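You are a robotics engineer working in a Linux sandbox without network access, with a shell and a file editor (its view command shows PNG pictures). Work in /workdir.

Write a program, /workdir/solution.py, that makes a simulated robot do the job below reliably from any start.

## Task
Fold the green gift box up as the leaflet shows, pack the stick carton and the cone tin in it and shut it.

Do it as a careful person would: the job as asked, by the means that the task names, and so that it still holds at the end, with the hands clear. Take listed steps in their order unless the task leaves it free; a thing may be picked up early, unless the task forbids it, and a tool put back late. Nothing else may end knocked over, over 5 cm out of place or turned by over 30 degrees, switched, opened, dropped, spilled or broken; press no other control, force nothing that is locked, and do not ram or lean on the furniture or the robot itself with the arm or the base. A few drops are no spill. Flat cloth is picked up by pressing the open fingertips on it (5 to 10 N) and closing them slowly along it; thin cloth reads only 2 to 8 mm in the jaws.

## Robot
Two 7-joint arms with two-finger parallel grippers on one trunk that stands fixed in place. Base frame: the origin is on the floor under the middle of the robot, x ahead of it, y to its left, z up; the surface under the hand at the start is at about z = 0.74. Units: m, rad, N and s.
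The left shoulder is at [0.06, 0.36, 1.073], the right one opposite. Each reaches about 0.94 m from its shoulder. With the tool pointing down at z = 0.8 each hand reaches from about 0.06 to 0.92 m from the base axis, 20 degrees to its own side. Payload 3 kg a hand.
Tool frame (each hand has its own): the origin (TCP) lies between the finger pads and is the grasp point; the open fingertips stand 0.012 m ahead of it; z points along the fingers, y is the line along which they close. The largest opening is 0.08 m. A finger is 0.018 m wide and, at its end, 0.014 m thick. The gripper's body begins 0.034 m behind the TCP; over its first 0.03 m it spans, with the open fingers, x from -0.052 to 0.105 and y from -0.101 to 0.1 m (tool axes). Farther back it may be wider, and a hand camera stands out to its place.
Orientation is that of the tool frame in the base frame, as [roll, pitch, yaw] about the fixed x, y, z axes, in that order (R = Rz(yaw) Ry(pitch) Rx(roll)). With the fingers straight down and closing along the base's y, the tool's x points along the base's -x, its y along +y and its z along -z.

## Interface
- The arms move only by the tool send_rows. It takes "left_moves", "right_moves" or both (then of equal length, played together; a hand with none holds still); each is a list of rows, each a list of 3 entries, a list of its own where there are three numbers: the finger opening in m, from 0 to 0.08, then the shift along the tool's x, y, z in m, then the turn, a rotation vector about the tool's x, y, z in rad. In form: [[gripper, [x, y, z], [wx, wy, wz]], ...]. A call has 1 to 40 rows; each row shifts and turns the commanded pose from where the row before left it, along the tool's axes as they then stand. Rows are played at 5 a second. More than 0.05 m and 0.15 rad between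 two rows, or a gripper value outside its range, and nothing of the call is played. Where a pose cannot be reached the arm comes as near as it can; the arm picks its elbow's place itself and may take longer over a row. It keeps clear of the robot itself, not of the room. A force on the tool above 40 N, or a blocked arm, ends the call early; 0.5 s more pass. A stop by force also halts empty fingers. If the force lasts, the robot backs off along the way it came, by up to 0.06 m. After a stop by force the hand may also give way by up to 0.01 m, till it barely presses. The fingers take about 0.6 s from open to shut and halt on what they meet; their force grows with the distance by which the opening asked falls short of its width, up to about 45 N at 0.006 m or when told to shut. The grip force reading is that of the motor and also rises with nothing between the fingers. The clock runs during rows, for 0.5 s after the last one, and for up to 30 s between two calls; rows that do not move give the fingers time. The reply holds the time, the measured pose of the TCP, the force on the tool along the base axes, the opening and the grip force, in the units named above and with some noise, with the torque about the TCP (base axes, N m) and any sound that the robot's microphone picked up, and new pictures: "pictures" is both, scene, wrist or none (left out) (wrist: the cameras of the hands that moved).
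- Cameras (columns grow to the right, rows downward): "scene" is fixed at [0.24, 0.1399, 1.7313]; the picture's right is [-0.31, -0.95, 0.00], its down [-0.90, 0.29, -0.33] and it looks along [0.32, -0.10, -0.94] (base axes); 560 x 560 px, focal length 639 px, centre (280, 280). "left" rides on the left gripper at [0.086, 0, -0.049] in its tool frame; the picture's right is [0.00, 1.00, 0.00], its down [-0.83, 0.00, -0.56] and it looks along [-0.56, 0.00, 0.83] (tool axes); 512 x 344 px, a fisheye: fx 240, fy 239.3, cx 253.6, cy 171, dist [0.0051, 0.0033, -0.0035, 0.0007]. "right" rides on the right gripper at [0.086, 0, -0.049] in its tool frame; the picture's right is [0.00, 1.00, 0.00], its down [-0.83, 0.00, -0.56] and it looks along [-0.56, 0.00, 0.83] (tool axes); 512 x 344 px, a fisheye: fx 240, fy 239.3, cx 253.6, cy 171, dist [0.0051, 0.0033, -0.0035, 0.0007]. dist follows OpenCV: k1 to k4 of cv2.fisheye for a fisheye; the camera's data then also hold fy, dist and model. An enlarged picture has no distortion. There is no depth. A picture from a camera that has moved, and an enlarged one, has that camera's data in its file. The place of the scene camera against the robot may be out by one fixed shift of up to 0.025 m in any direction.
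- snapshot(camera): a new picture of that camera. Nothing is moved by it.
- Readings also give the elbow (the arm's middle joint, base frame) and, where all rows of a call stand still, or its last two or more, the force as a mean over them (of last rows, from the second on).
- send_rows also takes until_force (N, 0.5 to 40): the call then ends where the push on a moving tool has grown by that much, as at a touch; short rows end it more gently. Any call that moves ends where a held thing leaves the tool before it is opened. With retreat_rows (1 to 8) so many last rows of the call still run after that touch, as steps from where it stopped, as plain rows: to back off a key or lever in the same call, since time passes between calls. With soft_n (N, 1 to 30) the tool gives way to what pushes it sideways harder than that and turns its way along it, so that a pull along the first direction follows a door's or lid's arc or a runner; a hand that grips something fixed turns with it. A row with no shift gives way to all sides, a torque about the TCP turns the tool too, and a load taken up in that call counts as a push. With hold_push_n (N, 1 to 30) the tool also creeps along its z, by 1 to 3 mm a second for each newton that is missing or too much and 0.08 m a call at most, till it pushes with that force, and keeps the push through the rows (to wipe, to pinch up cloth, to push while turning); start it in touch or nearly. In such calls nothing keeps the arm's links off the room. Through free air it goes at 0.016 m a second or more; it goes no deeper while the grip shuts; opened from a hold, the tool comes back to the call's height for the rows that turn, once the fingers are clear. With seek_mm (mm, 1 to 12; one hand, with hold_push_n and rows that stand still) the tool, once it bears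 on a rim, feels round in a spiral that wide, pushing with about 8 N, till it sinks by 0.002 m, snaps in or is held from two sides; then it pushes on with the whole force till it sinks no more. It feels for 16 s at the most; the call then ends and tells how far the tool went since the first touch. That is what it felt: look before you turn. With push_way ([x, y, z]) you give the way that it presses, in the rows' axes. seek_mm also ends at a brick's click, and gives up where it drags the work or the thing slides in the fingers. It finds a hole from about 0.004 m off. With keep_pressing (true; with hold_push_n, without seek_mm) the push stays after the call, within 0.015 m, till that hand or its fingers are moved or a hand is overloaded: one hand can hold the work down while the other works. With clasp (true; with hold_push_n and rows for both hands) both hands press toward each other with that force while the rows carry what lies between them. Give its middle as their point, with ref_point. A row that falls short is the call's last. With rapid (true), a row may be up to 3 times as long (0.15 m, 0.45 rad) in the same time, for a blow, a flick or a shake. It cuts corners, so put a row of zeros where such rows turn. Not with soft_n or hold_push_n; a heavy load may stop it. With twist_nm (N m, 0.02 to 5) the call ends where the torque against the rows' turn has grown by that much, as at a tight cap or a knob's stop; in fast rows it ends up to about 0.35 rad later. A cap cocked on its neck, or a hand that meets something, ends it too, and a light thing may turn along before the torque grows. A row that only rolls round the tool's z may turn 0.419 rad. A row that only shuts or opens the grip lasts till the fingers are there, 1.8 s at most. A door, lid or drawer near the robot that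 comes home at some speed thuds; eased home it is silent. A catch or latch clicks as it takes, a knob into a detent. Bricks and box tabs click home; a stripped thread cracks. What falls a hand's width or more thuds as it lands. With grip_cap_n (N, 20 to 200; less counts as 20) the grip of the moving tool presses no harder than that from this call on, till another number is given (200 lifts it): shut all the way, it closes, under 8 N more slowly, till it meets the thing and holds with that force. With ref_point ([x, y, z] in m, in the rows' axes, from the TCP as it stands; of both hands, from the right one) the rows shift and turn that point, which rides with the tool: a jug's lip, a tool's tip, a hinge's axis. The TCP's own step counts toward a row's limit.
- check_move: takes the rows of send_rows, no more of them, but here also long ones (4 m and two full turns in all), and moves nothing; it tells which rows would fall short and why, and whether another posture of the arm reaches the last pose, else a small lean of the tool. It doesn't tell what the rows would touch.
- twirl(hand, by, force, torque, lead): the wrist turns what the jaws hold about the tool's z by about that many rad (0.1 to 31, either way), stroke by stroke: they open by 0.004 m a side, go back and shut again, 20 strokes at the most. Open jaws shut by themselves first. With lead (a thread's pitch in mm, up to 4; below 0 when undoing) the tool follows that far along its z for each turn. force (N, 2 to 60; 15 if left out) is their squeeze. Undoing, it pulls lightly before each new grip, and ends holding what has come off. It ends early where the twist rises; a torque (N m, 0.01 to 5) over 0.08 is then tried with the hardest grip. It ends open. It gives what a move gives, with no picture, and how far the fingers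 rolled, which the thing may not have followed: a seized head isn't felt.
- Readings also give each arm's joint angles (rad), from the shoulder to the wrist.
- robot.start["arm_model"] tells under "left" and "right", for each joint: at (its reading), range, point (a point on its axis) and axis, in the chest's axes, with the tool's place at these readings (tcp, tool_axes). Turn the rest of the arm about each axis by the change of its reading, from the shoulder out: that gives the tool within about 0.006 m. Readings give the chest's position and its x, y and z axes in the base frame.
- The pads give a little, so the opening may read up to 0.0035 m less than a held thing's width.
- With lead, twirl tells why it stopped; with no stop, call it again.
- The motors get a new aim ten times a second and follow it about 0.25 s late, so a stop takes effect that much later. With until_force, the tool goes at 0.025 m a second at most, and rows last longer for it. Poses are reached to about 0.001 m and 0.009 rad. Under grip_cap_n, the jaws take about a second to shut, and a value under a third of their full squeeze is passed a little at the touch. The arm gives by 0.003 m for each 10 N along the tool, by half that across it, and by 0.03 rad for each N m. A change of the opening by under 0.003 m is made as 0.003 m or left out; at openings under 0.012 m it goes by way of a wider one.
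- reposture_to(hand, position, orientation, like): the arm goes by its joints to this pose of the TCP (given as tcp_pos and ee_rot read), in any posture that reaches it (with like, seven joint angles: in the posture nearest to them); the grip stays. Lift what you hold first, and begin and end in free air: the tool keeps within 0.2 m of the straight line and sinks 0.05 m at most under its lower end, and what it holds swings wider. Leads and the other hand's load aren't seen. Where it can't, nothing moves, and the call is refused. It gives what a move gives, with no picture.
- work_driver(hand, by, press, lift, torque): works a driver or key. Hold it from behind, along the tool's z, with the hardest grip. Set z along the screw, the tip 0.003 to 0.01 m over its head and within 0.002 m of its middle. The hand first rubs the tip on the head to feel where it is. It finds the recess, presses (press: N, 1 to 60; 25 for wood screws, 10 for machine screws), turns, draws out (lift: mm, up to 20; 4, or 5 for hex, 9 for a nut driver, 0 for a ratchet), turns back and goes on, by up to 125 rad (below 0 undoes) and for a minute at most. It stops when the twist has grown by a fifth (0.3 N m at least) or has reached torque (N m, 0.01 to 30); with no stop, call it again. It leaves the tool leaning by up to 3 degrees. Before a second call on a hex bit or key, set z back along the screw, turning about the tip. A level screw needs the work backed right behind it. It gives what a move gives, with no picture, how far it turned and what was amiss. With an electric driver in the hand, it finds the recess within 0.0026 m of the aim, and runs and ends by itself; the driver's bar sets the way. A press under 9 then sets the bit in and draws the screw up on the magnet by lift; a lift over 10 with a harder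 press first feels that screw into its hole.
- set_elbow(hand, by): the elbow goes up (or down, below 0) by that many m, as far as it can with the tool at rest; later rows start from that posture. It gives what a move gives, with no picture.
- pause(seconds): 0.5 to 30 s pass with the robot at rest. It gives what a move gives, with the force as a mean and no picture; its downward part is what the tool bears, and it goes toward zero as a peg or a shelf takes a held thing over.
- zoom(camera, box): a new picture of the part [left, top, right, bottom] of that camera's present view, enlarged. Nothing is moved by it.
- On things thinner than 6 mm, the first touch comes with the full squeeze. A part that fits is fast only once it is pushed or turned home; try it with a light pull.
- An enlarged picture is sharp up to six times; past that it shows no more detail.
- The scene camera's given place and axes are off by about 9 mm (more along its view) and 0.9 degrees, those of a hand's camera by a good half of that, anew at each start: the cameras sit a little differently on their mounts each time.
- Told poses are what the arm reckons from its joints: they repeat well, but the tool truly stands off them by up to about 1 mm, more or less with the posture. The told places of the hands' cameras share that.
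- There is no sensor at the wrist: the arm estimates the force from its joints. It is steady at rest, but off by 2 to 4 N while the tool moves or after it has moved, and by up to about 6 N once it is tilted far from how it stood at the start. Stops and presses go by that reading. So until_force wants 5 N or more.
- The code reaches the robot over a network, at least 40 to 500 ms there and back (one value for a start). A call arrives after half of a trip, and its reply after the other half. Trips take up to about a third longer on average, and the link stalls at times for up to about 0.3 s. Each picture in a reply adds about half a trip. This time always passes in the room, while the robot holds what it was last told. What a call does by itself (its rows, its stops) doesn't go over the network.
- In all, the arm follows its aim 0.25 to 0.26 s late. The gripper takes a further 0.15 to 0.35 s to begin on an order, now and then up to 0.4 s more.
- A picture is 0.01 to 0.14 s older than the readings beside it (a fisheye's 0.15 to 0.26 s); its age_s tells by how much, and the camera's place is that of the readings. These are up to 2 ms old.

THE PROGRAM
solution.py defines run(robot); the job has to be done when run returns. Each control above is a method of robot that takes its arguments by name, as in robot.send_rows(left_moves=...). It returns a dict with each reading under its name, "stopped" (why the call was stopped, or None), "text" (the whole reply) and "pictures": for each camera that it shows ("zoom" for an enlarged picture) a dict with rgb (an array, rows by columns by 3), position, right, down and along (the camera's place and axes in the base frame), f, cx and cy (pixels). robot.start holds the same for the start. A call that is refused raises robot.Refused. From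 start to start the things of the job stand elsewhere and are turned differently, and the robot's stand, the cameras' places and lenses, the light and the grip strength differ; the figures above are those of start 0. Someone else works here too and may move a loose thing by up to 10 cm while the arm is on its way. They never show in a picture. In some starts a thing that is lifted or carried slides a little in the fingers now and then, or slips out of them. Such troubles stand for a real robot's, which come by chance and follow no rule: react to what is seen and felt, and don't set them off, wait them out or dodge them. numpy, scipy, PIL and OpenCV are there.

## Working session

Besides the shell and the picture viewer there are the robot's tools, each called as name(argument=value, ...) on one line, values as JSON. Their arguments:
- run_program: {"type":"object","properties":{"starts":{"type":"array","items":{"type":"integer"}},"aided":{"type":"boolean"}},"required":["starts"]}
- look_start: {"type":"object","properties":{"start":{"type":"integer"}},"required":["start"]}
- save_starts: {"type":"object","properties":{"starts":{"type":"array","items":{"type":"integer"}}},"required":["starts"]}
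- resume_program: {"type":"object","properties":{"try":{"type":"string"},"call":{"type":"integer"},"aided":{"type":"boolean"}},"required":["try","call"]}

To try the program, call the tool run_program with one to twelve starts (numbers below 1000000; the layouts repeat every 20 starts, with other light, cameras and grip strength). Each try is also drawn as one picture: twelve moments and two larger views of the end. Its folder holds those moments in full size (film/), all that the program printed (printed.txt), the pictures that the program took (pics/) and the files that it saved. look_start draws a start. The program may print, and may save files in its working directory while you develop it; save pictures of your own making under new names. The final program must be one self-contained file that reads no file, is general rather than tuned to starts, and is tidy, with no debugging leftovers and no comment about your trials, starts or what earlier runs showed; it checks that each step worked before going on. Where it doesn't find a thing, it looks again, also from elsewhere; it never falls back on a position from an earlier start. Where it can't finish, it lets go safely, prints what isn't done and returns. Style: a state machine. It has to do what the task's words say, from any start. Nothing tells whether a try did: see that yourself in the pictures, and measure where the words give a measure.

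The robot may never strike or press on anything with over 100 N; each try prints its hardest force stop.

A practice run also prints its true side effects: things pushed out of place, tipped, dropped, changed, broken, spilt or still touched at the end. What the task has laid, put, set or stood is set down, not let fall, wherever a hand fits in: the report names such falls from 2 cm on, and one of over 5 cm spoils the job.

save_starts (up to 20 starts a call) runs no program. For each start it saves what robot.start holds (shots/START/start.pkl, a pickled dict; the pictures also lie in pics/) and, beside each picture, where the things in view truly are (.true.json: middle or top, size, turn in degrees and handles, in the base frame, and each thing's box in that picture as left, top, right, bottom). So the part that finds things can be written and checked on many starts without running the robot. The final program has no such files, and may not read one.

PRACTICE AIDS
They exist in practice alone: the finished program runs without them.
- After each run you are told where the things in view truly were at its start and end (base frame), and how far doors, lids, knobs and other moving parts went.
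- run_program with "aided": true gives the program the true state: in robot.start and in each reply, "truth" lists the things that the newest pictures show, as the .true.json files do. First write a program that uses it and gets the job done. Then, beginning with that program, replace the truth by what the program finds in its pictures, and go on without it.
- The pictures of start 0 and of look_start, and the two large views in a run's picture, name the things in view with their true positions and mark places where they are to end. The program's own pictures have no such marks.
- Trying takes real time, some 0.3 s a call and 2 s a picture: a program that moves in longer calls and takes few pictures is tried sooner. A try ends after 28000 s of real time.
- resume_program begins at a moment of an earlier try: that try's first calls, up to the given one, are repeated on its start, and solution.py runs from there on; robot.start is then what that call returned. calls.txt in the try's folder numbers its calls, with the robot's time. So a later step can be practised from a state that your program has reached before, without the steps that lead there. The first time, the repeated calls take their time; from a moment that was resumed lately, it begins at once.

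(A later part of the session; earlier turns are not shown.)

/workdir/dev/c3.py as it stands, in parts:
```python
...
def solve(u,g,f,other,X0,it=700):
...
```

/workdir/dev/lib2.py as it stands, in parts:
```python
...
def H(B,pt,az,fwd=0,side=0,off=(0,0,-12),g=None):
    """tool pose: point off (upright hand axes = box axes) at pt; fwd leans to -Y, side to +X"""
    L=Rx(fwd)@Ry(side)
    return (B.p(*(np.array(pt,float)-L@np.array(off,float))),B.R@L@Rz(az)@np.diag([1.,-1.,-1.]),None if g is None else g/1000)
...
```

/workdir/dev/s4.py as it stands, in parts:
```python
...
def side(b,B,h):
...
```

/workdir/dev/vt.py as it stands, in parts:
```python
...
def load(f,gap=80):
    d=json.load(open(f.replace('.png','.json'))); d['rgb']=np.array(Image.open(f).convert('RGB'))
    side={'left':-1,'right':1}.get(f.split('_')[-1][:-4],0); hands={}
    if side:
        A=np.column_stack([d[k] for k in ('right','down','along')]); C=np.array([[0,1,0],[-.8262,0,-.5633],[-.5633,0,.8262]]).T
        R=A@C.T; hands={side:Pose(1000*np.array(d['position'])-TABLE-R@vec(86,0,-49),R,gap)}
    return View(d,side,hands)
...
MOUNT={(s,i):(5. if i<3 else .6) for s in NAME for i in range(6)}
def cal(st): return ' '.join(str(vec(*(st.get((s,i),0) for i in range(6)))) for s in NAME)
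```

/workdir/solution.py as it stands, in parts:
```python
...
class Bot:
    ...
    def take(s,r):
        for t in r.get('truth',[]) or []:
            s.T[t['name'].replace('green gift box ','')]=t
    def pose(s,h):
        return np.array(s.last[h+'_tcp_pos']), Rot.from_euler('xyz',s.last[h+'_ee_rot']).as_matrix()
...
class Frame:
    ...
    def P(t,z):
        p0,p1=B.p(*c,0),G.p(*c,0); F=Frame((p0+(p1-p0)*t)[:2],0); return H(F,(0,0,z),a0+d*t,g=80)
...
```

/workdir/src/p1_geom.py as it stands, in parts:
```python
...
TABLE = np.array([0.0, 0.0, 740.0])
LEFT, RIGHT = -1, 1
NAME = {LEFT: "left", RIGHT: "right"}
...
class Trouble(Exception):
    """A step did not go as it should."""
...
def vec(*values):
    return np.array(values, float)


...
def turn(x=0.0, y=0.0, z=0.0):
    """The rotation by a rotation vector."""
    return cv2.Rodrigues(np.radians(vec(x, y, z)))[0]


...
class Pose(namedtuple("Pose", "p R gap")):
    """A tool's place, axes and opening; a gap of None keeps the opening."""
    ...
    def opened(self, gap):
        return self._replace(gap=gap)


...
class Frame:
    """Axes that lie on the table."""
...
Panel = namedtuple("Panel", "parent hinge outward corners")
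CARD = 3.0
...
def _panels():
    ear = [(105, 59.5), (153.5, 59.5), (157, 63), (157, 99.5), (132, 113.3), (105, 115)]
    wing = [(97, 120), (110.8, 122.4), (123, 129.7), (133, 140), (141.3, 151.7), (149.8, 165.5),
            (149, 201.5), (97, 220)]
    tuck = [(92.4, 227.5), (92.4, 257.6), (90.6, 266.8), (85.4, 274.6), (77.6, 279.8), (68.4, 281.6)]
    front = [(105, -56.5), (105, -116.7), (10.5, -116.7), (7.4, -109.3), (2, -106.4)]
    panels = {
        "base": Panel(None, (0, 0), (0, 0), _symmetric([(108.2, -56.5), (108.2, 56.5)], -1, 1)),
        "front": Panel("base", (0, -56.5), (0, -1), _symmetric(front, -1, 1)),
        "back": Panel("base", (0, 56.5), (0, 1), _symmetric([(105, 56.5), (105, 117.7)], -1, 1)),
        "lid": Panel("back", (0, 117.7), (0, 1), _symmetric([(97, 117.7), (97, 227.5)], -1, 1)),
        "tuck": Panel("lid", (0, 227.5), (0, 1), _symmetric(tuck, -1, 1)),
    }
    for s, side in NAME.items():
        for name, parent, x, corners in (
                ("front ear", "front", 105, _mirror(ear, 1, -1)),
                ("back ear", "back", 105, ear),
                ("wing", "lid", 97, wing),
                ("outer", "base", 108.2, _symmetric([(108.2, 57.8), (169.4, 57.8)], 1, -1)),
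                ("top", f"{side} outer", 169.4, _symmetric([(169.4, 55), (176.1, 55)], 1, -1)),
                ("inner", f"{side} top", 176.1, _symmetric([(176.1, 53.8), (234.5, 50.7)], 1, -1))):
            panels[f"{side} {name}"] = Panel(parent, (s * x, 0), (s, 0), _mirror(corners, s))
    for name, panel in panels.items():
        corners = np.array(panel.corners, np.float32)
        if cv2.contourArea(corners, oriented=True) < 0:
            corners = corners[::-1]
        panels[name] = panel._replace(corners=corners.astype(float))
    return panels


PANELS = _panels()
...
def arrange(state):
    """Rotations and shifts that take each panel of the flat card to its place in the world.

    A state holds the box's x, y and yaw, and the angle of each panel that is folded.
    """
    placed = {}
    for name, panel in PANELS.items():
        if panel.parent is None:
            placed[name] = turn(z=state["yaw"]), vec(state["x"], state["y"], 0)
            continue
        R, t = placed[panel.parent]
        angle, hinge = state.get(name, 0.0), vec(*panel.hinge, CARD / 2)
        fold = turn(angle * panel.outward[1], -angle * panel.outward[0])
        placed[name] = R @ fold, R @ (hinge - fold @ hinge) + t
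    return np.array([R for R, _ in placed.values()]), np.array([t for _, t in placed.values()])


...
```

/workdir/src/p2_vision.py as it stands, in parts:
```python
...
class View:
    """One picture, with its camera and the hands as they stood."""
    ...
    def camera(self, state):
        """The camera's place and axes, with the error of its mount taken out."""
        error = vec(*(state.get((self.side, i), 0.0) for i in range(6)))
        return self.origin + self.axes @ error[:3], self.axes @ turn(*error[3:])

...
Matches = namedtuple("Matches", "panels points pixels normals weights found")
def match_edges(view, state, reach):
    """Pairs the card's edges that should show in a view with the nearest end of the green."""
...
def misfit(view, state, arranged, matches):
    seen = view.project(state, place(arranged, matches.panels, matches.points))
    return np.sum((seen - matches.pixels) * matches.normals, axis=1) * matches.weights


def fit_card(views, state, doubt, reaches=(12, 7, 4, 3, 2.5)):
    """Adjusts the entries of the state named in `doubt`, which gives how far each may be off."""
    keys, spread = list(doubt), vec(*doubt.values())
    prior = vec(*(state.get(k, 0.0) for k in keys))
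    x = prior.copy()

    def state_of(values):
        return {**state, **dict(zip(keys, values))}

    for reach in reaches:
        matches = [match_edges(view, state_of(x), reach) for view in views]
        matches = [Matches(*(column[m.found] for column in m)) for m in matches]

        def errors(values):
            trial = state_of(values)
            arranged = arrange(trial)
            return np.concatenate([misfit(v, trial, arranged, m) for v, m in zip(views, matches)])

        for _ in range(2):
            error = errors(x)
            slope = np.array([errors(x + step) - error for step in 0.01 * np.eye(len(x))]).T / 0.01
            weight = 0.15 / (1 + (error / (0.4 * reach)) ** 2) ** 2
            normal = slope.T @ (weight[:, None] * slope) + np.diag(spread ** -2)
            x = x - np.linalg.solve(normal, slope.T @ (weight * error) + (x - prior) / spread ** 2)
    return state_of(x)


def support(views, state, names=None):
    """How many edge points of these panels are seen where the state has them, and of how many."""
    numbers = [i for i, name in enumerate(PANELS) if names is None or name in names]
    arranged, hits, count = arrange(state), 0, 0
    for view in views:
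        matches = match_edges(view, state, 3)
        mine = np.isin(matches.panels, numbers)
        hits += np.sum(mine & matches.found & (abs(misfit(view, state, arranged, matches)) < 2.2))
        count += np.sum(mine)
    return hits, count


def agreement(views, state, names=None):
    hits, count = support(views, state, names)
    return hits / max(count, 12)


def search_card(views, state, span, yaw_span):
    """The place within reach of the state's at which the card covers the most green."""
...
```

```bash
cd /workdir; cat > src/p3_arms.py <<'E'
# ---------------------------------------------------------------- moving

def to(s, pose, rows=1, step=40.0):
    """A waypoint of one hand, reached in at least so many rows of at most this step."""
    return {s: pose, "rows": rows, "step": step}


def both(pose_of, rows=1, step=40.0):
    return {LEFT: pose_of(LEFT), RIGHT: pose_of(RIGHT), "rows": rows, "step": step}


def through(s, poses, step=40.0):
    return [to(s, pose, step=step) for pose in poses]


def grip(s, gap):
    return {s: Pose(None, None, gap)}


def rest(rows=1):
    return {"rows": rows}


def rotation_vector(a, b):
    return Rotation.from_matrix(a.R.T @ b.R).as_rotvec()


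def rows_between(start, ways):
    """The poses of both hands, row by row, along a list of waypoints."""
    path, now = [], start
    for way in ways:
        goal = {s: Pose(*(old if new is None else new for old, new in zip(now[s], way.get(s, now[s]))))
                for s in NAME}
        turns = {s: rotation_vector(now[s], goal[s]) for s in NAME}
        need = [np.linalg.norm(goal[s].p - now[s].p) / way.get("step", 40.0) for s in NAME]
        need += [np.linalg.norm(turns[s]) / 0.13 for s in NAME]
        count = max(way.get("rows", 1), int(np.ceil(max(need) - 1e-6)))
        path += [{s: Pose(now[s].p + t * (goal[s].p - now[s].p), now[s].R @ cv2.Rodrigues(t * turns[s])[0], goal[s].gap)
                  for s in NAME} for t in np.arange(1, count + 1) / count]
        now = goal
    return path


class Arms:
    """Both arms, with the poses that they were last told to take."""

    def __init__(self, robot):
        self.robot, self.reply, self.heard = robot, robot.start, ""
        self.aim = {s: self.measured(s) for s in NAME}

    def measured(self, s):
        axes = Rotation.from_euler("xyz", self.reply[f"{NAME[s]}_ee_rot"]).as_matrix()
        return Pose(1000 * vec(*self.reply[f"{NAME[s]}_tcp_pos"]) - TABLE, axes, self.width(s))

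    def width(self, s):
        return float(np.clip(1000 * self.reply[f"{NAME[s]}_width"], 0, 80))

    def lag(self, s):
        """How far a hand is held off its aim."""
        return self.measured(s).p - self.aim[s].p

    def move(self, *ways, resumes=0, **options):
        """Follows waypoints. After a stop by force it takes up the way again, so many times."""
        hands = [s for s in NAME if any(s in way for way in ways)] or [LEFT]
        path, self.heard = rows_between(self.aim, ways), ""
        while path:
            batch = path[:40]
            self.reply = self.robot.send_rows(**{f"{NAME[s]}_moves": self._rows(s, batch) for s in hands}, **options)
            text = self.reply["text"]
            self.heard += " ".join(re.findall(r"heard:.*", text))
            stop = re.search(r"stopped in row (\d+).*", text)
            if not stop and "out of reach" not in text:
                self.aim, path = batch[-1], path[40:]
                continue
            emptied = bool(stop) and "left the tool" in stop[0]
            for s in hands if emptied or not stop else NAME:
                self.aim[s] = self.measured(s).opened(batch[min(int(stop[1]), len(batch)) - 1 if stop else -1][s].gap)
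            if not stop:
                raise Trouble("a pose was out of reach")
            if not emptied:
                if resumes == 0:
                    raise Trouble("a hand met something")
                resumes, hands = resumes - 1, list(NAME)
            path = path[min(int(stop[1]), len(batch)) - 1:]
            path = rows_between(self.aim, [{**path[0], "step": 2.0}]) + path[1:]

    def work(self, *ways, **options):
        """The same in touch with the card, where a brief jolt is no reason to give up."""
        self.move(*ways, resumes=2, **options)

    def _rows(self, s, path):
        poses = [self.aim[s]] + [row[s] for row in path]
        return [[b.gap / 1000, (a.R.T @ (b.p - a.p) / 1000).tolist(), rotation_vector(a, b).tolist()]
                for a, b in zip(poses, poses[1:])]

    def reposture(self, s, pose, roll=-1.0):
        """Goes to a pose with the elbow up and the wrist well bent."""
        try:
            self.reply = self.robot.reposture_to(
                hand=NAME[s], position=((pose.p + TABLE) / 1000).tolist(),
                orientation=Rotation.from_matrix(pose.R).as_euler("xyz").tolist(),
                like=[0.1, 0.3, 0.0, 2.3, 0.0, 0.5, roll])
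        except self.robot.Refused:
            self.move(to(s, pose))
            return
        self.aim[s] = self.measured(s).opened(self.aim[s].gap)
        if self.reply["stopped"]:
            raise Trouble("a hand met something")

    def wait(self, seconds):
        self.robot.pause(seconds=seconds)

    def views(self, *sides):
        """New pictures from the cameras of these hands, once the hands have come to rest."""
        self.robot.pause(seconds=0.5)
        views = []
        for s in sides:
            reply = self.robot.snapshot(camera=NAME[s])
            views.append(View(reply["pictures"][NAME[s]], s, {h: self.measured(h) for h in NAME}))
        return views


E
cat > dev/x1.py <<'E'
np.set_printoptions(precision=2,suppress=True,linewidth=170)
_log=open('log.txt','w',buffering=1)
def print(*a): _log.write(' '.join(str(x) for x in a)+'\n')
def run(robot):
    A=Arms(robot); B=Frame(480,60,-90); print(list(robot.start.keys()))
    for k in range(4):
        s=(-1,1)[k%2]; Q=B.hand((s*(270-10*k),0,190+10*k),-90+s*60,gap=80)
        A.reposture(s,Q); M=A.aim[s]; print('repost',M.p-Q.p,np.degrees(Q.R@rotation_vector(Q,M)),A.reply['text'][:60])
        L=[]
        for d,az in (((0,0,80),60),((-80*s,-100,30),30),((0,60,0),70),((50*s,-60,60),40),((-100*s,0,60),80)):
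            A.move(to(s,B.hand(vec(s*270,0,190)+d,-90+s*az)),rest()); L.append(np.r_[A.lag(s),np.degrees(A.aim[s].R@rotation_vector(A.aim[s],A.measured(s)))])
        print('   lag',np.mean(L,0),np.std(L,0))
        A.move(to(s,Q))
    s=-1
    for k in range(2):
        A.move(to(s,B.hand((-270,-80,190),-120)))
        A.move(to(s,B.hand((-100,0,190),-90)),rest(k+1),pictures='wrist'); P=[A.reply]
        for i in range(3): P.append(robot.snapshot(camera='left'))
        robot.pause(seconds=1); P.append(robot.snapshot(camera='left'))
        g=[cv2.cvtColor(p['pictures']['left']['rgb'],cv2.COLOR_RGB2GRAY).astype(np.float32)[150:300,100:400] for p in P]
        for p,im in zip(P,g): print(p.get('time'),p['pictures']['left'].get('age_s'),1000*(vec(*p['pictures']['left']['position'])-P[-1]['pictures']['left']['position']),vec(*cv2.phaseCorrelate(im,g[-1])[0]))
    print(list(P[-1].keys())); print(list(robot.pause(seconds=0.5).keys()))
E
cat src/p1_geom.py src/p2_vision.py src/p2b_things.py src/p3_arms.py dev/x1.py > solution.py
```

```text
(no output)
```

run_program(starts=[3])

```text
start 3: the program ran to its end; ended at 72 s after 43 calls; force stops 0; side effects: none; picture: runs/080_start3/film.png
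truly, at the start (base frame, m): green gift box middle [0.414, 0.024, 0.741], turned -93.0 degrees; stick carton middle [0.451, 0.382, 0.749], turned -108.0 degrees; green gift box inside top [0.418, 0.023, 0.743], turned -93.0 degrees; cone tin middle [0.603, -0.231, 0.749], turned 101.0 degrees; green gift box right lid wing middle [0.581, -0.104, 0.741], turned to 0.0 degrees (shut 90.0, open 0.0); green gift box right back ear middle [0.493, -0.11, 0.741], turned to 0.0 degrees (shut 90.0, open 0.0); green gift box right outer wall middle [0.407, -0.115, 0.741], turned to 0.0 degrees (shut 90.0, open 0.0); green gift box right wall top middle [0.405, -0.149, 0.741], turned to 0.0 degrees (shut 90.0, open 0.0); green gift box lid middle [0.586, 0.015, 0.741], turned to -0.0 degrees (shut 90.0, open 0.0); green gift box back wall middle [0.501, 0.019, 0.741], turned to -0.0 degrees (shut 90.0, open 0.0); green gift box right inner wall middle [0.404, -0.182, 0.741], turned to 0.0 degrees (shut 90.0, open 0.0); green gift box tuck flap middle [0.668, 0.011, 0.741], turned to -0.0 degrees (shut 90.0, open 0.0); green gift box left lid wing middle [0.593, 0.134, 0.741], turned to 0.0 degrees (shut 90.0, open 0.0); green gift box left back ear middle [0.506, 0.149, 0.741], turned to 0.0 degrees (shut 90.0, open 0.0); leaflet middle [0.818, -0.014, 0.873], turned -94.0 degrees; green gift box left inner wall middle [0.424, 0.23, 0.741], turned to 0.0 degrees (shut 90.0, open 0.0)
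truly, at the end (base frame, m): green gift box middle [0.414, 0.024, 0.741], turned -93.0 degrees; stick carton middle [0.451, 0.382, 0.749], turned -108.0 degrees; green gift box inside top [0.418, 0.023, 0.743], turned -93.0 degrees; cone tin middle [0.603, -0.231, 0.749], turned 101.0 degrees; green gift box left back ear middle [0.506, 0.149, 0.741], turned to 0.0 degrees (shut 90.0, open 0.0); green gift box left outer wall middle [0.421, 0.163, 0.741], turned to -0.0 degrees (shut 90.0, open 0.0); green gift box left wall top middle [0.422, 0.196, 0.741], turned to 0.0 degrees (shut 90.0, open 0.0); green gift box left inner wall middle [0.424, 0.23, 0.741], turned to 0.0 degrees (shut 90.0, open 0.0); green gift box left lid wing middle [0.593, 0.134, 0.741], turned to 0.0 degrees (shut 90.0, open 0.0); green gift box right back ear middle [0.493, -0.11, 0.741], turned to 0.0 degrees (shut 90.0, open 0.0); green gift box right inner wall middle [0.404, -0.182, 0.741], turned to 0.0 degrees (shut 90.0, open 0.0); green gift box right wall top middle [0.405, -0.149, 0.741], turned to 0.0 degrees (shut 90.0, open 0.0); green gift box back wall middle [0.501, 0.019, 0.741], turned to -0.0 degrees (shut 90.0, open 0.0); green gift box left front ear middle [0.335, 0.158, 0.741], turned to -0.0 degrees (shut 90.0, open 0.0); green gift box right outer wall middle [0.407, -0.115, 0.741], turned to 0.0 degrees (shut 90.0, open 0.0); green gift box right lid wing middle [0.581, -0.104, 0.741], turned to 0.0 degrees (shut 90.0, open 0.0)
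truly, parts that move: green gift box right lid wing turns from 90 (shut) to 0 (open) degrees: 0 at the start, 0 to 0 on the way, 0 at the end; green gift box right back ear turns from 90 (shut) to 0 (open) degrees: 0 at the start, 0 to 0 on the way, 0 at the end; green gift box right outer wall turns from 90 (shut) to 0 (open) degrees: 0 at the start, 0 to 0 on the way, 0 at the end; green gift box right wall top turns from 90 (shut) to 0 (open) degrees: 0 at the start, 0 to 0 on the way, 0 at the end; green gift box lid turns from 90 (shut) to 0 (open) degrees: -0 at the start, -0 to -0 on the way, -0 at the end; green gift box back wall turns from 90 (shut) to 0 (open) degrees: -0 at the start, -0 to -0 on the way, -0 at the end; green gift box right inner wall turns from 90 (shut) to 0 (open) degrees: 0 at the start, 0 to 0 on the way, 0 at the end; green gift box tuck flap turns from 90 (shut) to 0 (open) degrees: -0 at the start, -0 to -0 on the way, -0 at the end
```

```bash
cd /workdir; cat $(ls -d runs/* | tail -1)/log.txt
```

```text
['stopped', 'text', 'time', 'left_tcp_pos', 'left_ee_rot', 'left_force', 'left_ft_torque', 'left_width', 'left_finger_force', 'left_joint angles', 'left_elbow', 'right_tcp_pos', 'right_ee_rot', 'right_force', 'right_ft_torque', 'right_width', 'right_finger_force', 'right_joint angles', 'right_elbow', 'chest position', 'chest axes', 'pictures', 'arm_model']
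repost [-0.2 -0.2 -0.3] [-0.05 -0.14  0.09] time: 2.4
left_tcp_pos: [0.4798, 0.3298, 0.9417]
left_ee_rot
   lag [-0.14  0.3   0.36 -0.05  0.05 -0.02] [0.29 0.31 0.47 0.09 0.14 0.16]
repost [-0.5 -0.1 -0.2] [-0.05 -0.08 -0.09] time: 16.9
left_tcp_pos: [0.4801, 0.3301, 0.9421]
left_ee_ro
   lag [ 0.52 -0.12  0.28 -0.05  0.01  0.09] [0.32 0.26 0.32 0.13 0.14 0.15]
repost [0.2 0.4 0.2] [0.05 0.14 0.21] time: 29.6
left_tcp_pos: [0.4802, 0.3104, 0.9622]
left_ee_ro
   lag [-0.76 -0.28  0.1  -0.01 -0.19 -0.14] [0.36 0.33 0.3  0.13 0.08 0.16]
repost [-0.2  0.3 -0.4] [-0.    0.11  0.08] time: 42.4
left_tcp_pos: [0.4792, 0.3093, 0.9619]
left_ee_ro
   lag [-0.12 -0.16  0.32 -0.02 -0.16  0.03] [0.49 0.32 0.27 0.13 0.18 0.14]
58.0 0.154 [ 0.1 -0.1  0. ] [ 0.   -0.12]
None 0.162 [ 0.  -0.1  0. ] [0.01 0.02]
None 0.16 [0. 0. 0.] [0.02 0.02]
None 0.167 [0. 0. 0.] [0.02 0.01]
None 0.153 [0. 0. 0.] [0. 0.]
66.3 0.16 [ 0.1 -0.3  0.1] [0.01 0.03]
None 0.158 [0. 0. 0.] [ 0.01 -0.02]
None 0.156 [0. 0. 0.] [0.01 0.03]
None 0.164 [0. 0. 0.] [0.   0.03]
None 0.182 [0. 0. 0.] [0. 0.]
['stopped', 'text', 'taken', 'pictures']
['stopped', 'text', 'time', 'left_tcp_pos', 'left_ee_rot', 'left_force', 'left_mean force', 'left_ft_torque', 'left_width', 'left_finger_force', 'left_joint angles', 'left_elbow', 'right_tcp_pos', 'right_ee_rot', 'right_force', 'right_mean force', 'right_ft_torque', 'right_width', 'right_finger_force', 'right_joint angles', 'right_elbow', 'chest position', 'chest axes', 'pictures']
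```

```bash
cd /workdir; cat > dev/v6.py <<'E'
exec(open('/workdir/dev/vt.py').read())
for run,T in (('079_start2',(499.9,33.4,140.09)),('079_start7',(545.9,-105.4,-77.44)),('079_start16',(509.8,-69.3,120.17))):
    fs=sorted(f for f in glob.glob(f'/workdir/runs/{run}/pics/*t.png') if '/000' not in f); vs=[load(f) for f in fs][:8]
    st=dict(zip(('x','y','yaw'),T)); print(run)
    for v in sorted(vs,key=lambda v:v.side):
        s2=fit_card([v],st,{k:3*x for k,x in MOUNT.items() if k[0]==v.side},(14,10,10,7,7,4,3,2.5,2.5)); m=match_edges(v,s2,3); e=misfit(v,s2,arrange(s2),m)/m.weights
        er=vec(*(s2[(v.side,i)] for i in range(6))); o,A=v.camera(s2); H=v.hands[v.side]
        tcp=o+A@(v.axes.T@(H.p-v.origin))-H.p
        print('  ',v.side,er,'tcp shift in tool axes',tcp@H.R,'n',m.found.sum(),'rms px %.2f mean %.2f'%(np.sqrt(np.mean(e[m.found]**2)),np.mean(e[m.found])))
E
python3 dev/v6.py
```

```text
079_start2
   -1 [-0.2   1.67  2.69 -0.49 -0.1   0.13] tcp shift in tool axes [-3.31 -0.45  0.55] n 295 rms px 0.39 mean 0.08
   -1 [-1.62  1.01  2.26 -0.32 -0.15  0.14] tcp shift in tool axes [-2.38 -1.95  0.81] n 278 rms px 0.47 mean 0.12
   -1 [-1.84  1.66  2.91 -0.47 -0.35  0.11] tcp shift in tool axes [-3.41 -2.47  0.77] n 246 rms px 0.46 mean 0.12
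   -1 [ 0.58  2.18  2.23 -0.33 -0.22 -0.03] tcp shift in tool axes [-3.34  0.26  0.11] n 290 rms px 0.45 mean 0.06
   1 [ 2.77  0.8  -3.35  0.17  0.05  0.25] tcp shift in tool axes [ 1.37  2.66 -2.97] n 307 rms px 0.30 mean 0.02
   1 [ 0.73 -1.27 -2.88  0.09  0.39  0.24] tcp shift in tool axes [ 2.75  1.16 -1.53] n 306 rms px 0.39 mean 0.07
   1 [ 2.75 -1.73 -2.4  -0.05  0.12  0.2 ] tcp shift in tool axes [ 2.74  2.78 -1.08] n 243 rms px 0.45 mean 0.15
   1 [ 1.81 -0.77 -2.78  0.03  0.15  0.31] tcp shift in tool axes [ 2.22  1.81 -1.82] n 299 rms px 0.45 mean 0.06
079_start7
   -1 [ 1.26 -0.97 -3.69 -0.14 -0.05  1.01] tcp shift in tool axes [ 2.76  0.42 -2.71] n 241 rms px 0.30 mean 0.03
   -1 [ 1.64 -1.38 -3.17 -0.04 -0.05  1.08] tcp shift in tool axes [ 2.9   0.75 -1.9 ] n 307 rms px 0.44 mean 0.07
   -1 [ 2.54  0.02 -3.47  0.13 -0.29  1.04] tcp shift in tool axes [ 2.06  1.3  -2.69] n 251 rms px 0.46 mean 0.09
   -1 [ 1.67 -2.2  -3.62 -0.26  0.03  1.02] tcp shift in tool axes [ 3.63  0.94 -2.14] n 310 rms px 0.49 mean 0.08
   1 [ 0.53  8.18  2.97 -0.13  0.24  0.26] tcp shift in tool axes [-8.54  0.7  -2.35] n 271 rms px 0.32 mean -0.00
   1 [-0.13  6.7   2.88 -0.03  0.17  0.21] tcp shift in tool axes [-7.18 -0.03 -1.43] n 252 rms px 0.46 mean 0.14
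   1 [ 1.06  7.56  2.28  0.19 -0.31  0.03] tcp shift in tool axes [-7.36  0.55 -2.09] n 242 rms px 0.41 mean 0.08
   1 [0.45 6.87 1.61 0.58 0.2  0.24] tcp shift in tool axes [-6.08  0.58 -1.67] n 287 rms px 0.45 mean 0.06
079_start16
   -1 [-0.33  2.5  -1.65  0.    0.46  0.13] tcp shift in tool axes [-1.13  0.29 -2.77] n 289 rms px 0.34 mean 0.09
   -1 [-0.23  0.72 -1.85 -0.05  0.77  0.3 ] tcp shift in tool axes [ 0.41  0.73 -2.01] n 257 rms px 0.47 mean 0.15
   -1 [ 0.22  0.01 -2.63  0.21  0.68  0.25] tcp shift in tool axes [ 1.66  1.1  -1.87] n 279 rms px 0.47 mean 0.12
   -1 [ 0.81  1.76 -2.57  0.09  0.34 -0.  ] tcp shift in tool axes [ 0.07  1.33 -2.99] n 259 rms px 0.40 mean 0.08
   1 [ 1.44  1.49 -9.41 -0.27 -0.14 -1.41] tcp shift in tool axes [ 3.85  2.3  -9.01] n 314 rms px 0.35 mean 0.03
   1 [-1.11  0.77 -9.4  -0.05  0.19 -1.46] tcp shift in tool axes [ 4.63  0.29 -8.27] n 311 rms px 0.40 mean 0.05
   1 [ 0.51  0.39 -9.58 -0.12  0.03 -1.46] tcp shift in tool axes [ 4.99  1.66 -8.31] n 264 rms px 0.46 mean 0.11
   1 [  1.61   0.68 -10.38  -0.17  -0.18  -1.33] tcp shift in tool axes [ 5.14  2.35 -9.22] n 264 rms px 0.39 mean 0.05
```

```bash
cd /workdir; python3 - <<'E'
import re
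p=open('src/p1_geom.py').read()
p=p.replace('''    A state holds the box's x, y and yaw, and the angle of each panel that is folded.
    """
    placed = {}
    for name, panel in PANELS.items():
        if panel.parent is None:
            placed[name] = turn(z=state["yaw"]), vec(state["x"], state["y"], 0)
            continue
        R, t = placed[panel.parent]
        angle, hinge = state.get(name, 0.0), vec(*panel.hinge, CARD / 2)
''','''    A state holds the box's x, y and yaw, the angle of each panel that is folded, and the
    pitch by which the base has tipped up about its back hinge.
    """
    placed = {None: (turn(z=state["yaw"]), vec(state["x"], state["y"], 0))}
    pitch = state.get("pitch", 0.0)
    angles = {**state, "base": pitch, "back": state.get("back", 0.0) + pitch}
    for name, panel in PANELS.items():
        R, t = placed[panel.parent]
        angle, hinge = angles.get(name, 0.0), vec(*panel.hinge, CARD / 2)
''').replace('''    return np.array([R for R, _ in placed.values()]), np.array([t for _, t in placed.values()])''','''    return tuple(np.array([placed[name][i] for name in PANELS]) for i in (0, 1))''').replace('Panel(None, (0, 0), (0, 0),','Panel(None, (0, 56.5), (0, -1),')
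open('src/p1_geom.py','w').write(p)
p=open('src/p2_vision.py').read()
a=p.index('def fit_card'); b=p.index('def support')
p=p[:a]+'''def adjust(views, matches, state, prior, doubt, tolerance):
    """Moves the entries of the state named in `doubt` to suit the matched edges.

    `doubt` tells how far each may lie from the prior; misfits beyond the tolerance count little.
    """
    matches = [Matches(*(column[m.found] for column in m)) for m in matches]
    spread = vec(*doubt.values())
    x, expected = (vec(*(source.get(k, 0.0) for k in doubt)) for source in (state, prior))

    def errors(values):
        trial = {**state, **dict(zip(doubt, values))}
        arranged = arrange(trial)
        return np.concatenate([misfit(v, trial, arranged, m) for v, m in zip(views, matches)])

    for _ in range(2):
        error = errors(x)
        slope = np.array([errors(x + step) - error for step in 0.01 * np.eye(len(x))]).T / 0.01
        weight = 0.15 / (1 + (error / tolerance) ** 2) ** 2
        normal = slope.T @ (weight[:, None] * slope) + np.diag(spread ** -2)
        x = x - np.linalg.solve(normal, slope.T @ (weight * error) + (x - expected) / spread ** 2)
    return {**state, **dict(zip(doubt, x))}


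def fit_card(views, state, doubt, reaches=(12, 8, 5, 3, 3)):
    prior = state
    for reach in reaches:
        state = adjust(views, [match_edges(view, state, reach) for view in views], state, prior, doubt, 0.6 * reach)
    return state


def mount_doubt(sides, scale=1.0):
    return {(s, i): scale * (5.0 if i < 3 else 0.6) for s in sides for i in range(6)}


def calibrate(views, state):
    """Finds the flat card and the errors of the cameras' mounts from views taken all round it."""
    matches = []
    for view in views:
        own = fit_card([view], state, mount_doubt([view.side], 3), (16, 12, 9, 6, 4, 3))
        matches.append(match_edges(view, own, 3))
    doubt, prior = {"x": 50, "y": 50, "yaw": 20, **mount_doubt(NAME)}, {k: state[k] for k in ("x", "y", "yaw")}
    for tolerance in (100, 10, 4):
        state = adjust(views, matches, state, prior, doubt, tolerance)
    return state


'''+p[b:]
open('src/p2_vision.py','w').write(p)
p=open('src/p3_arms.py').read()
p=p.replace('''def rows_between(start, ways):''','''def outward_turn(s, pose):
    """How far a hand's camera is turned from the robot towards the hand's own side."""
    return (s * np.degrees(np.arctan2(-pose.R[1, 0], -pose.R[0, 0])) + 110) % 360 - 110


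def rows_between(start, ways):''')
p=p.replace('''        turns = {s: rotation_vector(now[s], goal[s]) for s in NAME}
        need = [np.linalg.norm(goal[s].p - now[s].p) / way.get("step", 40.0) for s in NAME]
        need += [np.linalg.norm(turns[s]) / 0.13 for s in NAME]
        count = max(way.get("rows", 1), int(np.ceil(max(need) - 1e-6)))
        path += [{s: Pose(now[s].p + t * (goal[s].p - now[s].p), now[s].R @ cv2.Rodrigues(t * turns[s])[0], goal[s].gap)
                  for s in NAME} for t in np.arange(1, count + 1) / count]
        now = goal
    return path
''','''        swings, turns, count = {}, {}, way.get("rows", 1)
        for s in NAME:
            swing = s * (outward_turn(s, goal[s]) - outward_turn(s, now[s]))
            swings[s] = swing if abs(swing) > 120 else 0.0
            turns[s] = rotation_vector(turn(z=swings[s]) @ now[s].R, goal[s].R)
            count = max(count, np.linalg.norm(goal[s].p - now[s].p) / way.get("step", 40.0),
                        (np.linalg.norm(turns[s]) + np.radians(abs(swings[s]))) / 0.13)
        count = int(np.ceil(count - 1e-6))
        path += [{s: Pose(now[s].p + t * (goal[s].p - now[s].p),
                          turn(z=t * swings[s]) @ now[s].R @ cv2.Rodrigues(t * turns[s])[0], goal[s].gap)
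                  for s in NAME} for t in np.arange(1, count + 1) / count]
        now = goal
    return path
''').replace('Rotation.from_matrix(a.R.T @ b.R)','Rotation.from_matrix(a.T @ b)').replace('rotation_vector(a, b).tolist()','rotation_vector(a.R, b.R).tolist()')
p=p.replace('def reposture(self, s, pose, roll=-1.0):','def reposture(self, s, pose):').replace('0.5, roll])','0.5, 0.1 - np.radians(outward_turn(s, pose))])')
p=p.replace('''        self.aim[s] = self.measured(s).opened(self.aim[s].gap)
        if self.reply["stopped"]:
            raise Trouble("a hand met something")
''','''        if self.reply["stopped"]:
            self.aim = {h: self.measured(h).opened(self.aim[h].gap) for h in NAME}
            raise Trouble("a hand met something")
        self.aim = {**self.aim, s: pose.opened(self.aim[s].gap)}
''').replace('''        """New pictures from the cameras of these hands, once the hands have come to rest."""
        self.robot.pause(seconds=0.5)
        views = []
        for s in sides:
            reply = self.robot.snapshot(camera=NAME[s])
            views.append(View(reply["pictures"][NAME[s]], s, {h: self.measured(h) for h in NAME}))
        return views
''','''        """New pictures from the cameras of these hands."""
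        hands = {s: self.measured(s) for s in NAME}
        return [View(self.robot.snapshot(camera=NAME[s])["pictures"][NAME[s]], s, hands) for s in sides]
''')
open('src/p3_arms.py','w').write(p)
E
cat > dev/v1.py <<'E'
exec(open('/workdir/dev/vt.py').read())
for run,T in (('079_start2',(499.9,33.4,140.09)),('079_start7',(545.9,-105.4,-77.44)),('079_start16',(509.8,-69.3,120.17))):
    fs=sorted(f for f in glob.glob(f'/workdir/runs/{run}/pics/*t.png') if '/000' not in f); vs=[load(f) for f in fs]
    t=time.time()
    st=search_card(vs[:2],{'x':520,'y':0,'yaw':0},350,180)
    st=fit_card(vs[:2],st,{'x':30,'y':30,'yaw':10}); print(run,' two',vec(st['x'],st['y'],st['yaw'])-T,agreement(vs[:2],st))
    for ix in (range(8),(0,1,2,3,5,6),(0,1,3,6),(0,1,2,5),(0,1,3,4,6,7)):
        s2=calibrate([vs[i] for i in ix],st); print(' ',ix,vec(s2['x'],s2['y'],s2['yaw'])-T,cal(s2),np.array([agreement([v],s2) for v in vs[:8]]),round(time.time()-t,1))
        print('      single',*[vec(*(q[k]-T[i] for i,k in enumerate(('x','y')))).round(1) for q in (fit_card([v],s2,{'x':30,'y':30,'yaw':10}) for v in vs[:8])])
E
python3 dev/v1.py
```

```text
079_start2  two [-0.48 -3.18  0.14] 0.6550580431177446
  range(0, 8) [-0.25 -0.5   0.02] [-1.48  1.32  2.54 -0.47 -0.08  0.09] [ 2.41 -1.53 -2.78 -0.01  0.13  0.26] [0.98 0.97 0.95 0.87 0.93 0.97 0.98 0.96] 4.0
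      single [-0.5 -1.2] [-1.1  0. ] [ 0.5 -1.2] [ 0.8 -1.9] [-0.1 -1.2] [0.1 0.2] [0.1 0.2] [-0.6  0.5]
  (0, 1, 2, 3, 5, 6) [-0.24 -0.68 -0.  ] [-2.08  0.65  2.8  -0.58 -0.05  0.13] [ 3.17 -2.07 -2.7  -0.06  0.08  0.29] [0.97 0.96 0.96 0.92 0.91 0.93 0.99 0.92] 5.1
      single [-0.4 -1.4] [-1.   0.3] [ 0.2 -1.4] [ 0.6 -1.5] [-0.  -1.7] [-0.2  0. ] [ 0.3 -0.3] [-0.8  0.9]
  (0, 1, 3, 6) [-0.25 -0.75  0.03] [-2.46  0.9   2.89 -0.61 -0.03  0.15] [ 3.5  -2.07 -2.47 -0.15  0.03  0.23] [0.99 0.97 0.94 0.94 0.92 0.91 0.96 0.89] 6.1
      single [ 0.1 -1.6] [-0.5  0.1] [-0.  -1.9] [ 0.1 -1.3] [ 0.5 -1.9] [-0.2  0.7] [-0.4 -0.1] [-0.2  0.9]
  (0, 1, 2, 5) [-0.31 -0.75 -0.1 ] [-1.43  0.64  3.05 -0.56 -0.11  0.16] [ 2.33 -2.15 -2.87 -0.01  0.13  0.42] [0.97 0.97 0.93 0.84 0.93 0.98 0.91 0.93] 7.2
      single [-0.6 -1.2] [-1.  -0.1] [ 0.5 -1.3] [ 0.7 -1.8] [-0.1 -1.5] [ 0.3 -0.5] [0.9 0. ] [-1.1  0.3]
  (0, 1, 3, 4, 6, 7) [-0.19 -0.6   0.05] [-1.6   1.31  2.49 -0.5  -0.06  0.07] [ 2.48 -1.35 -2.65 -0.06  0.09  0.22] [0.99 0.98 0.94 0.89 0.94 0.93 0.95 0.97] 8.2
      single [-0.1 -1.2] [-0.6 -0.3] [ 0.5 -1.4] [ 0.5 -1.9] [ 0.1 -1.2] [0.3 0.8] [-0.4  0.5] [-0.1  0.3]
079_start7  two [5.83 1.52 1.07] 0.5817490494296578
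  range(0, 8) [ 0.36 -0.86 -0.03] [ 2.39 -1.79 -3.2  -0.22 -0.17  1.02] [-0.52  4.24  1.82 -0.26  0.16  0.3 ] [0.95 0.54 0.97 0.94 0.95 0.96 0.86 0.66] 3.9
      single [-0.2  0.3] [-3.  -1.9] [ 0.  -0.6] [-0.1 -0.7] [ 0.4 -0.5] [ 0.5 -1.1] [ 0.7 -1.8] [ 1.8 -1.8]
  (0, 1, 2, 3, 5, 6) [-0.83 -0.9  -0.22] [ 2.6   0.26 -2.82 -0.01 -0.28  1.23] [ 1.58  6.45  2.45 -0.08 -0.02  0.37] [0.97 0.99 0.95 0.94 0.58 0.94 0.86 0.25] 5.0
      single [-1.  -0.5] [-2.  -1.3] [-0.6 -1.2] [-1.  -0.2] [ 1.2 -0.6] [-0.5  0.2] [-0.8 -2.3] [ 3.3 -0.6]
  (0, 1, 3, 6) [-1.52 -1.26 -0.33] [ 4.58  1.89 -2.82  0.15 -0.49  1.39] [ 1.37  8.64  2.64  0.18 -0.06  0.39] [0.97 0.99 0.81 0.99 0.38 0.63 0.95 0.25] 5.9
      single [-1.6 -0.5] [-1.7 -1.6] [ 0.1 -1.5] [-1.6 -0.9] [1.9 0.6] [-0.1  0.8] [-1.6 -1.6] [ 4.1 -0.6]
  (0, 1, 2, 5) [-1.39  0.41  0.12] [-0.32 -2.49 -3.28 -0.13  0.04  0.93] [ 1.24  6.39  2.97 -0.2   0.21  0.11] [0.98 0.99 0.99 0.57 0.77 0.99 0.44 0.2 ] 6.9
      single [-1.2 -0.2] [-1.7  0.5] [-1.3  0.4] [1.  0.7] [-0.8 -2. ] [-1.5  0.7] [-1.5 -3.6] [4.  0.1]
  (0, 1, 3, 4, 6, 7) [ 0.36 -0.89 -0.02] [ 2.28 -1.87 -3.33 -0.23 -0.19  1.  ] [-0.59  3.65  1.47 -0.36  0.15  0.35] [0.96 0.61 0.97 0.92 0.96 0.95 0.85 0.67] 8.0
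      single [-0.1 -0.1] [-2.7 -2.2] [-0.2 -0.6] [-0.1 -0.5] [ 0.3 -0.8] [ 0.6 -1.2] [ 0.9 -1.7] [ 1.6 -1.9]
079_start16  two [-2.14 -3.09 -0.04] 0.5887096774193549
  range(0, 8) [-1.24  0.68  0.15] [ 0.3   0.   -2.49 -0.02  0.51 -0.03] [ 0.12  0.11 -9.44 -0.26  0.12 -1.52] [0.97 0.98 0.97 0.91 0.96 0.97 0.94 0.86] 4.2
      single [-1.7  1. ] [-1.9  0.7] [-1.2  1.2] [-1.9  1.2] [-1.3  0.7] [-0.9  0.7] [-0.6  0. ] [-0.1  0.6]
  (0, 1, 2, 3, 5, 6) [-1.52  1.01  0.23] [ 0.04 -0.21 -2.19 -0.03  0.53 -0.05] [-0.73  0.9  -8.94 -0.2   0.26 -1.61] [0.97 1.   0.96 0.96 0.94 0.99 0.93 0.73] 5.3
      single [-1.7  1.2] [-1.8  1. ] [-1.4  1.3] [-1.9  1.4] [-1.5  0.6] [-1.   1.3] [-1.2  0.2] [0.2 0.7]
  (0, 1, 3, 6) [-1.69  0.8   0.27] [ 0.76  0.4  -2.07  0.09  0.46 -0.1 ] [-0.54  1.46 -8.98 -0.17  0.18 -1.67] [0.97 1.   0.97 0.95 0.95 0.98 0.97 0.62] 6.6
      single [-1.8  1.1] [-1.6  0.6] [-1.2  1.4] [-1.8  1.2] [-1.5  0.7] [-0.6  1.7] [-1.5  0.6] [0.7 0.4]
  (0, 1, 2, 5) [-1.67  1.28  0.2 ] [-0.17 -0.84 -2.28 -0.13  0.55 -0.03] [ 0.03  1.63 -8.9  -0.1   0.23 -1.62] [0.97 1.   0.95 0.96 0.9  0.98 0.89 0.63] 7.5
      single [-1.7  1.1] [-1.8  1.5] [-1.5  1.3] [-1.8  1.6] [-1.5  0.5] [-1.5  1.4] [-1.4 -0.4] [0.5 1.1]
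  (0, 1, 3, 4, 6, 7) [-1.25  0.62  0.19] [ 0.4   0.32 -2.61  0.05  0.51 -0.1 ] [ 1.21 -0.66 -9.75 -0.38 -0.06 -1.52] [0.98 0.99 0.97 0.93 0.97 0.93 0.94 0.94] 8.6
      single [-1.6  1. ] [-1.7  0.5] [-1.2  1.5] [-1.8  1.2] [-1.4  0.8] [-0.7  0.4] [-0.5  0.1] [-0.2  0.5]
```

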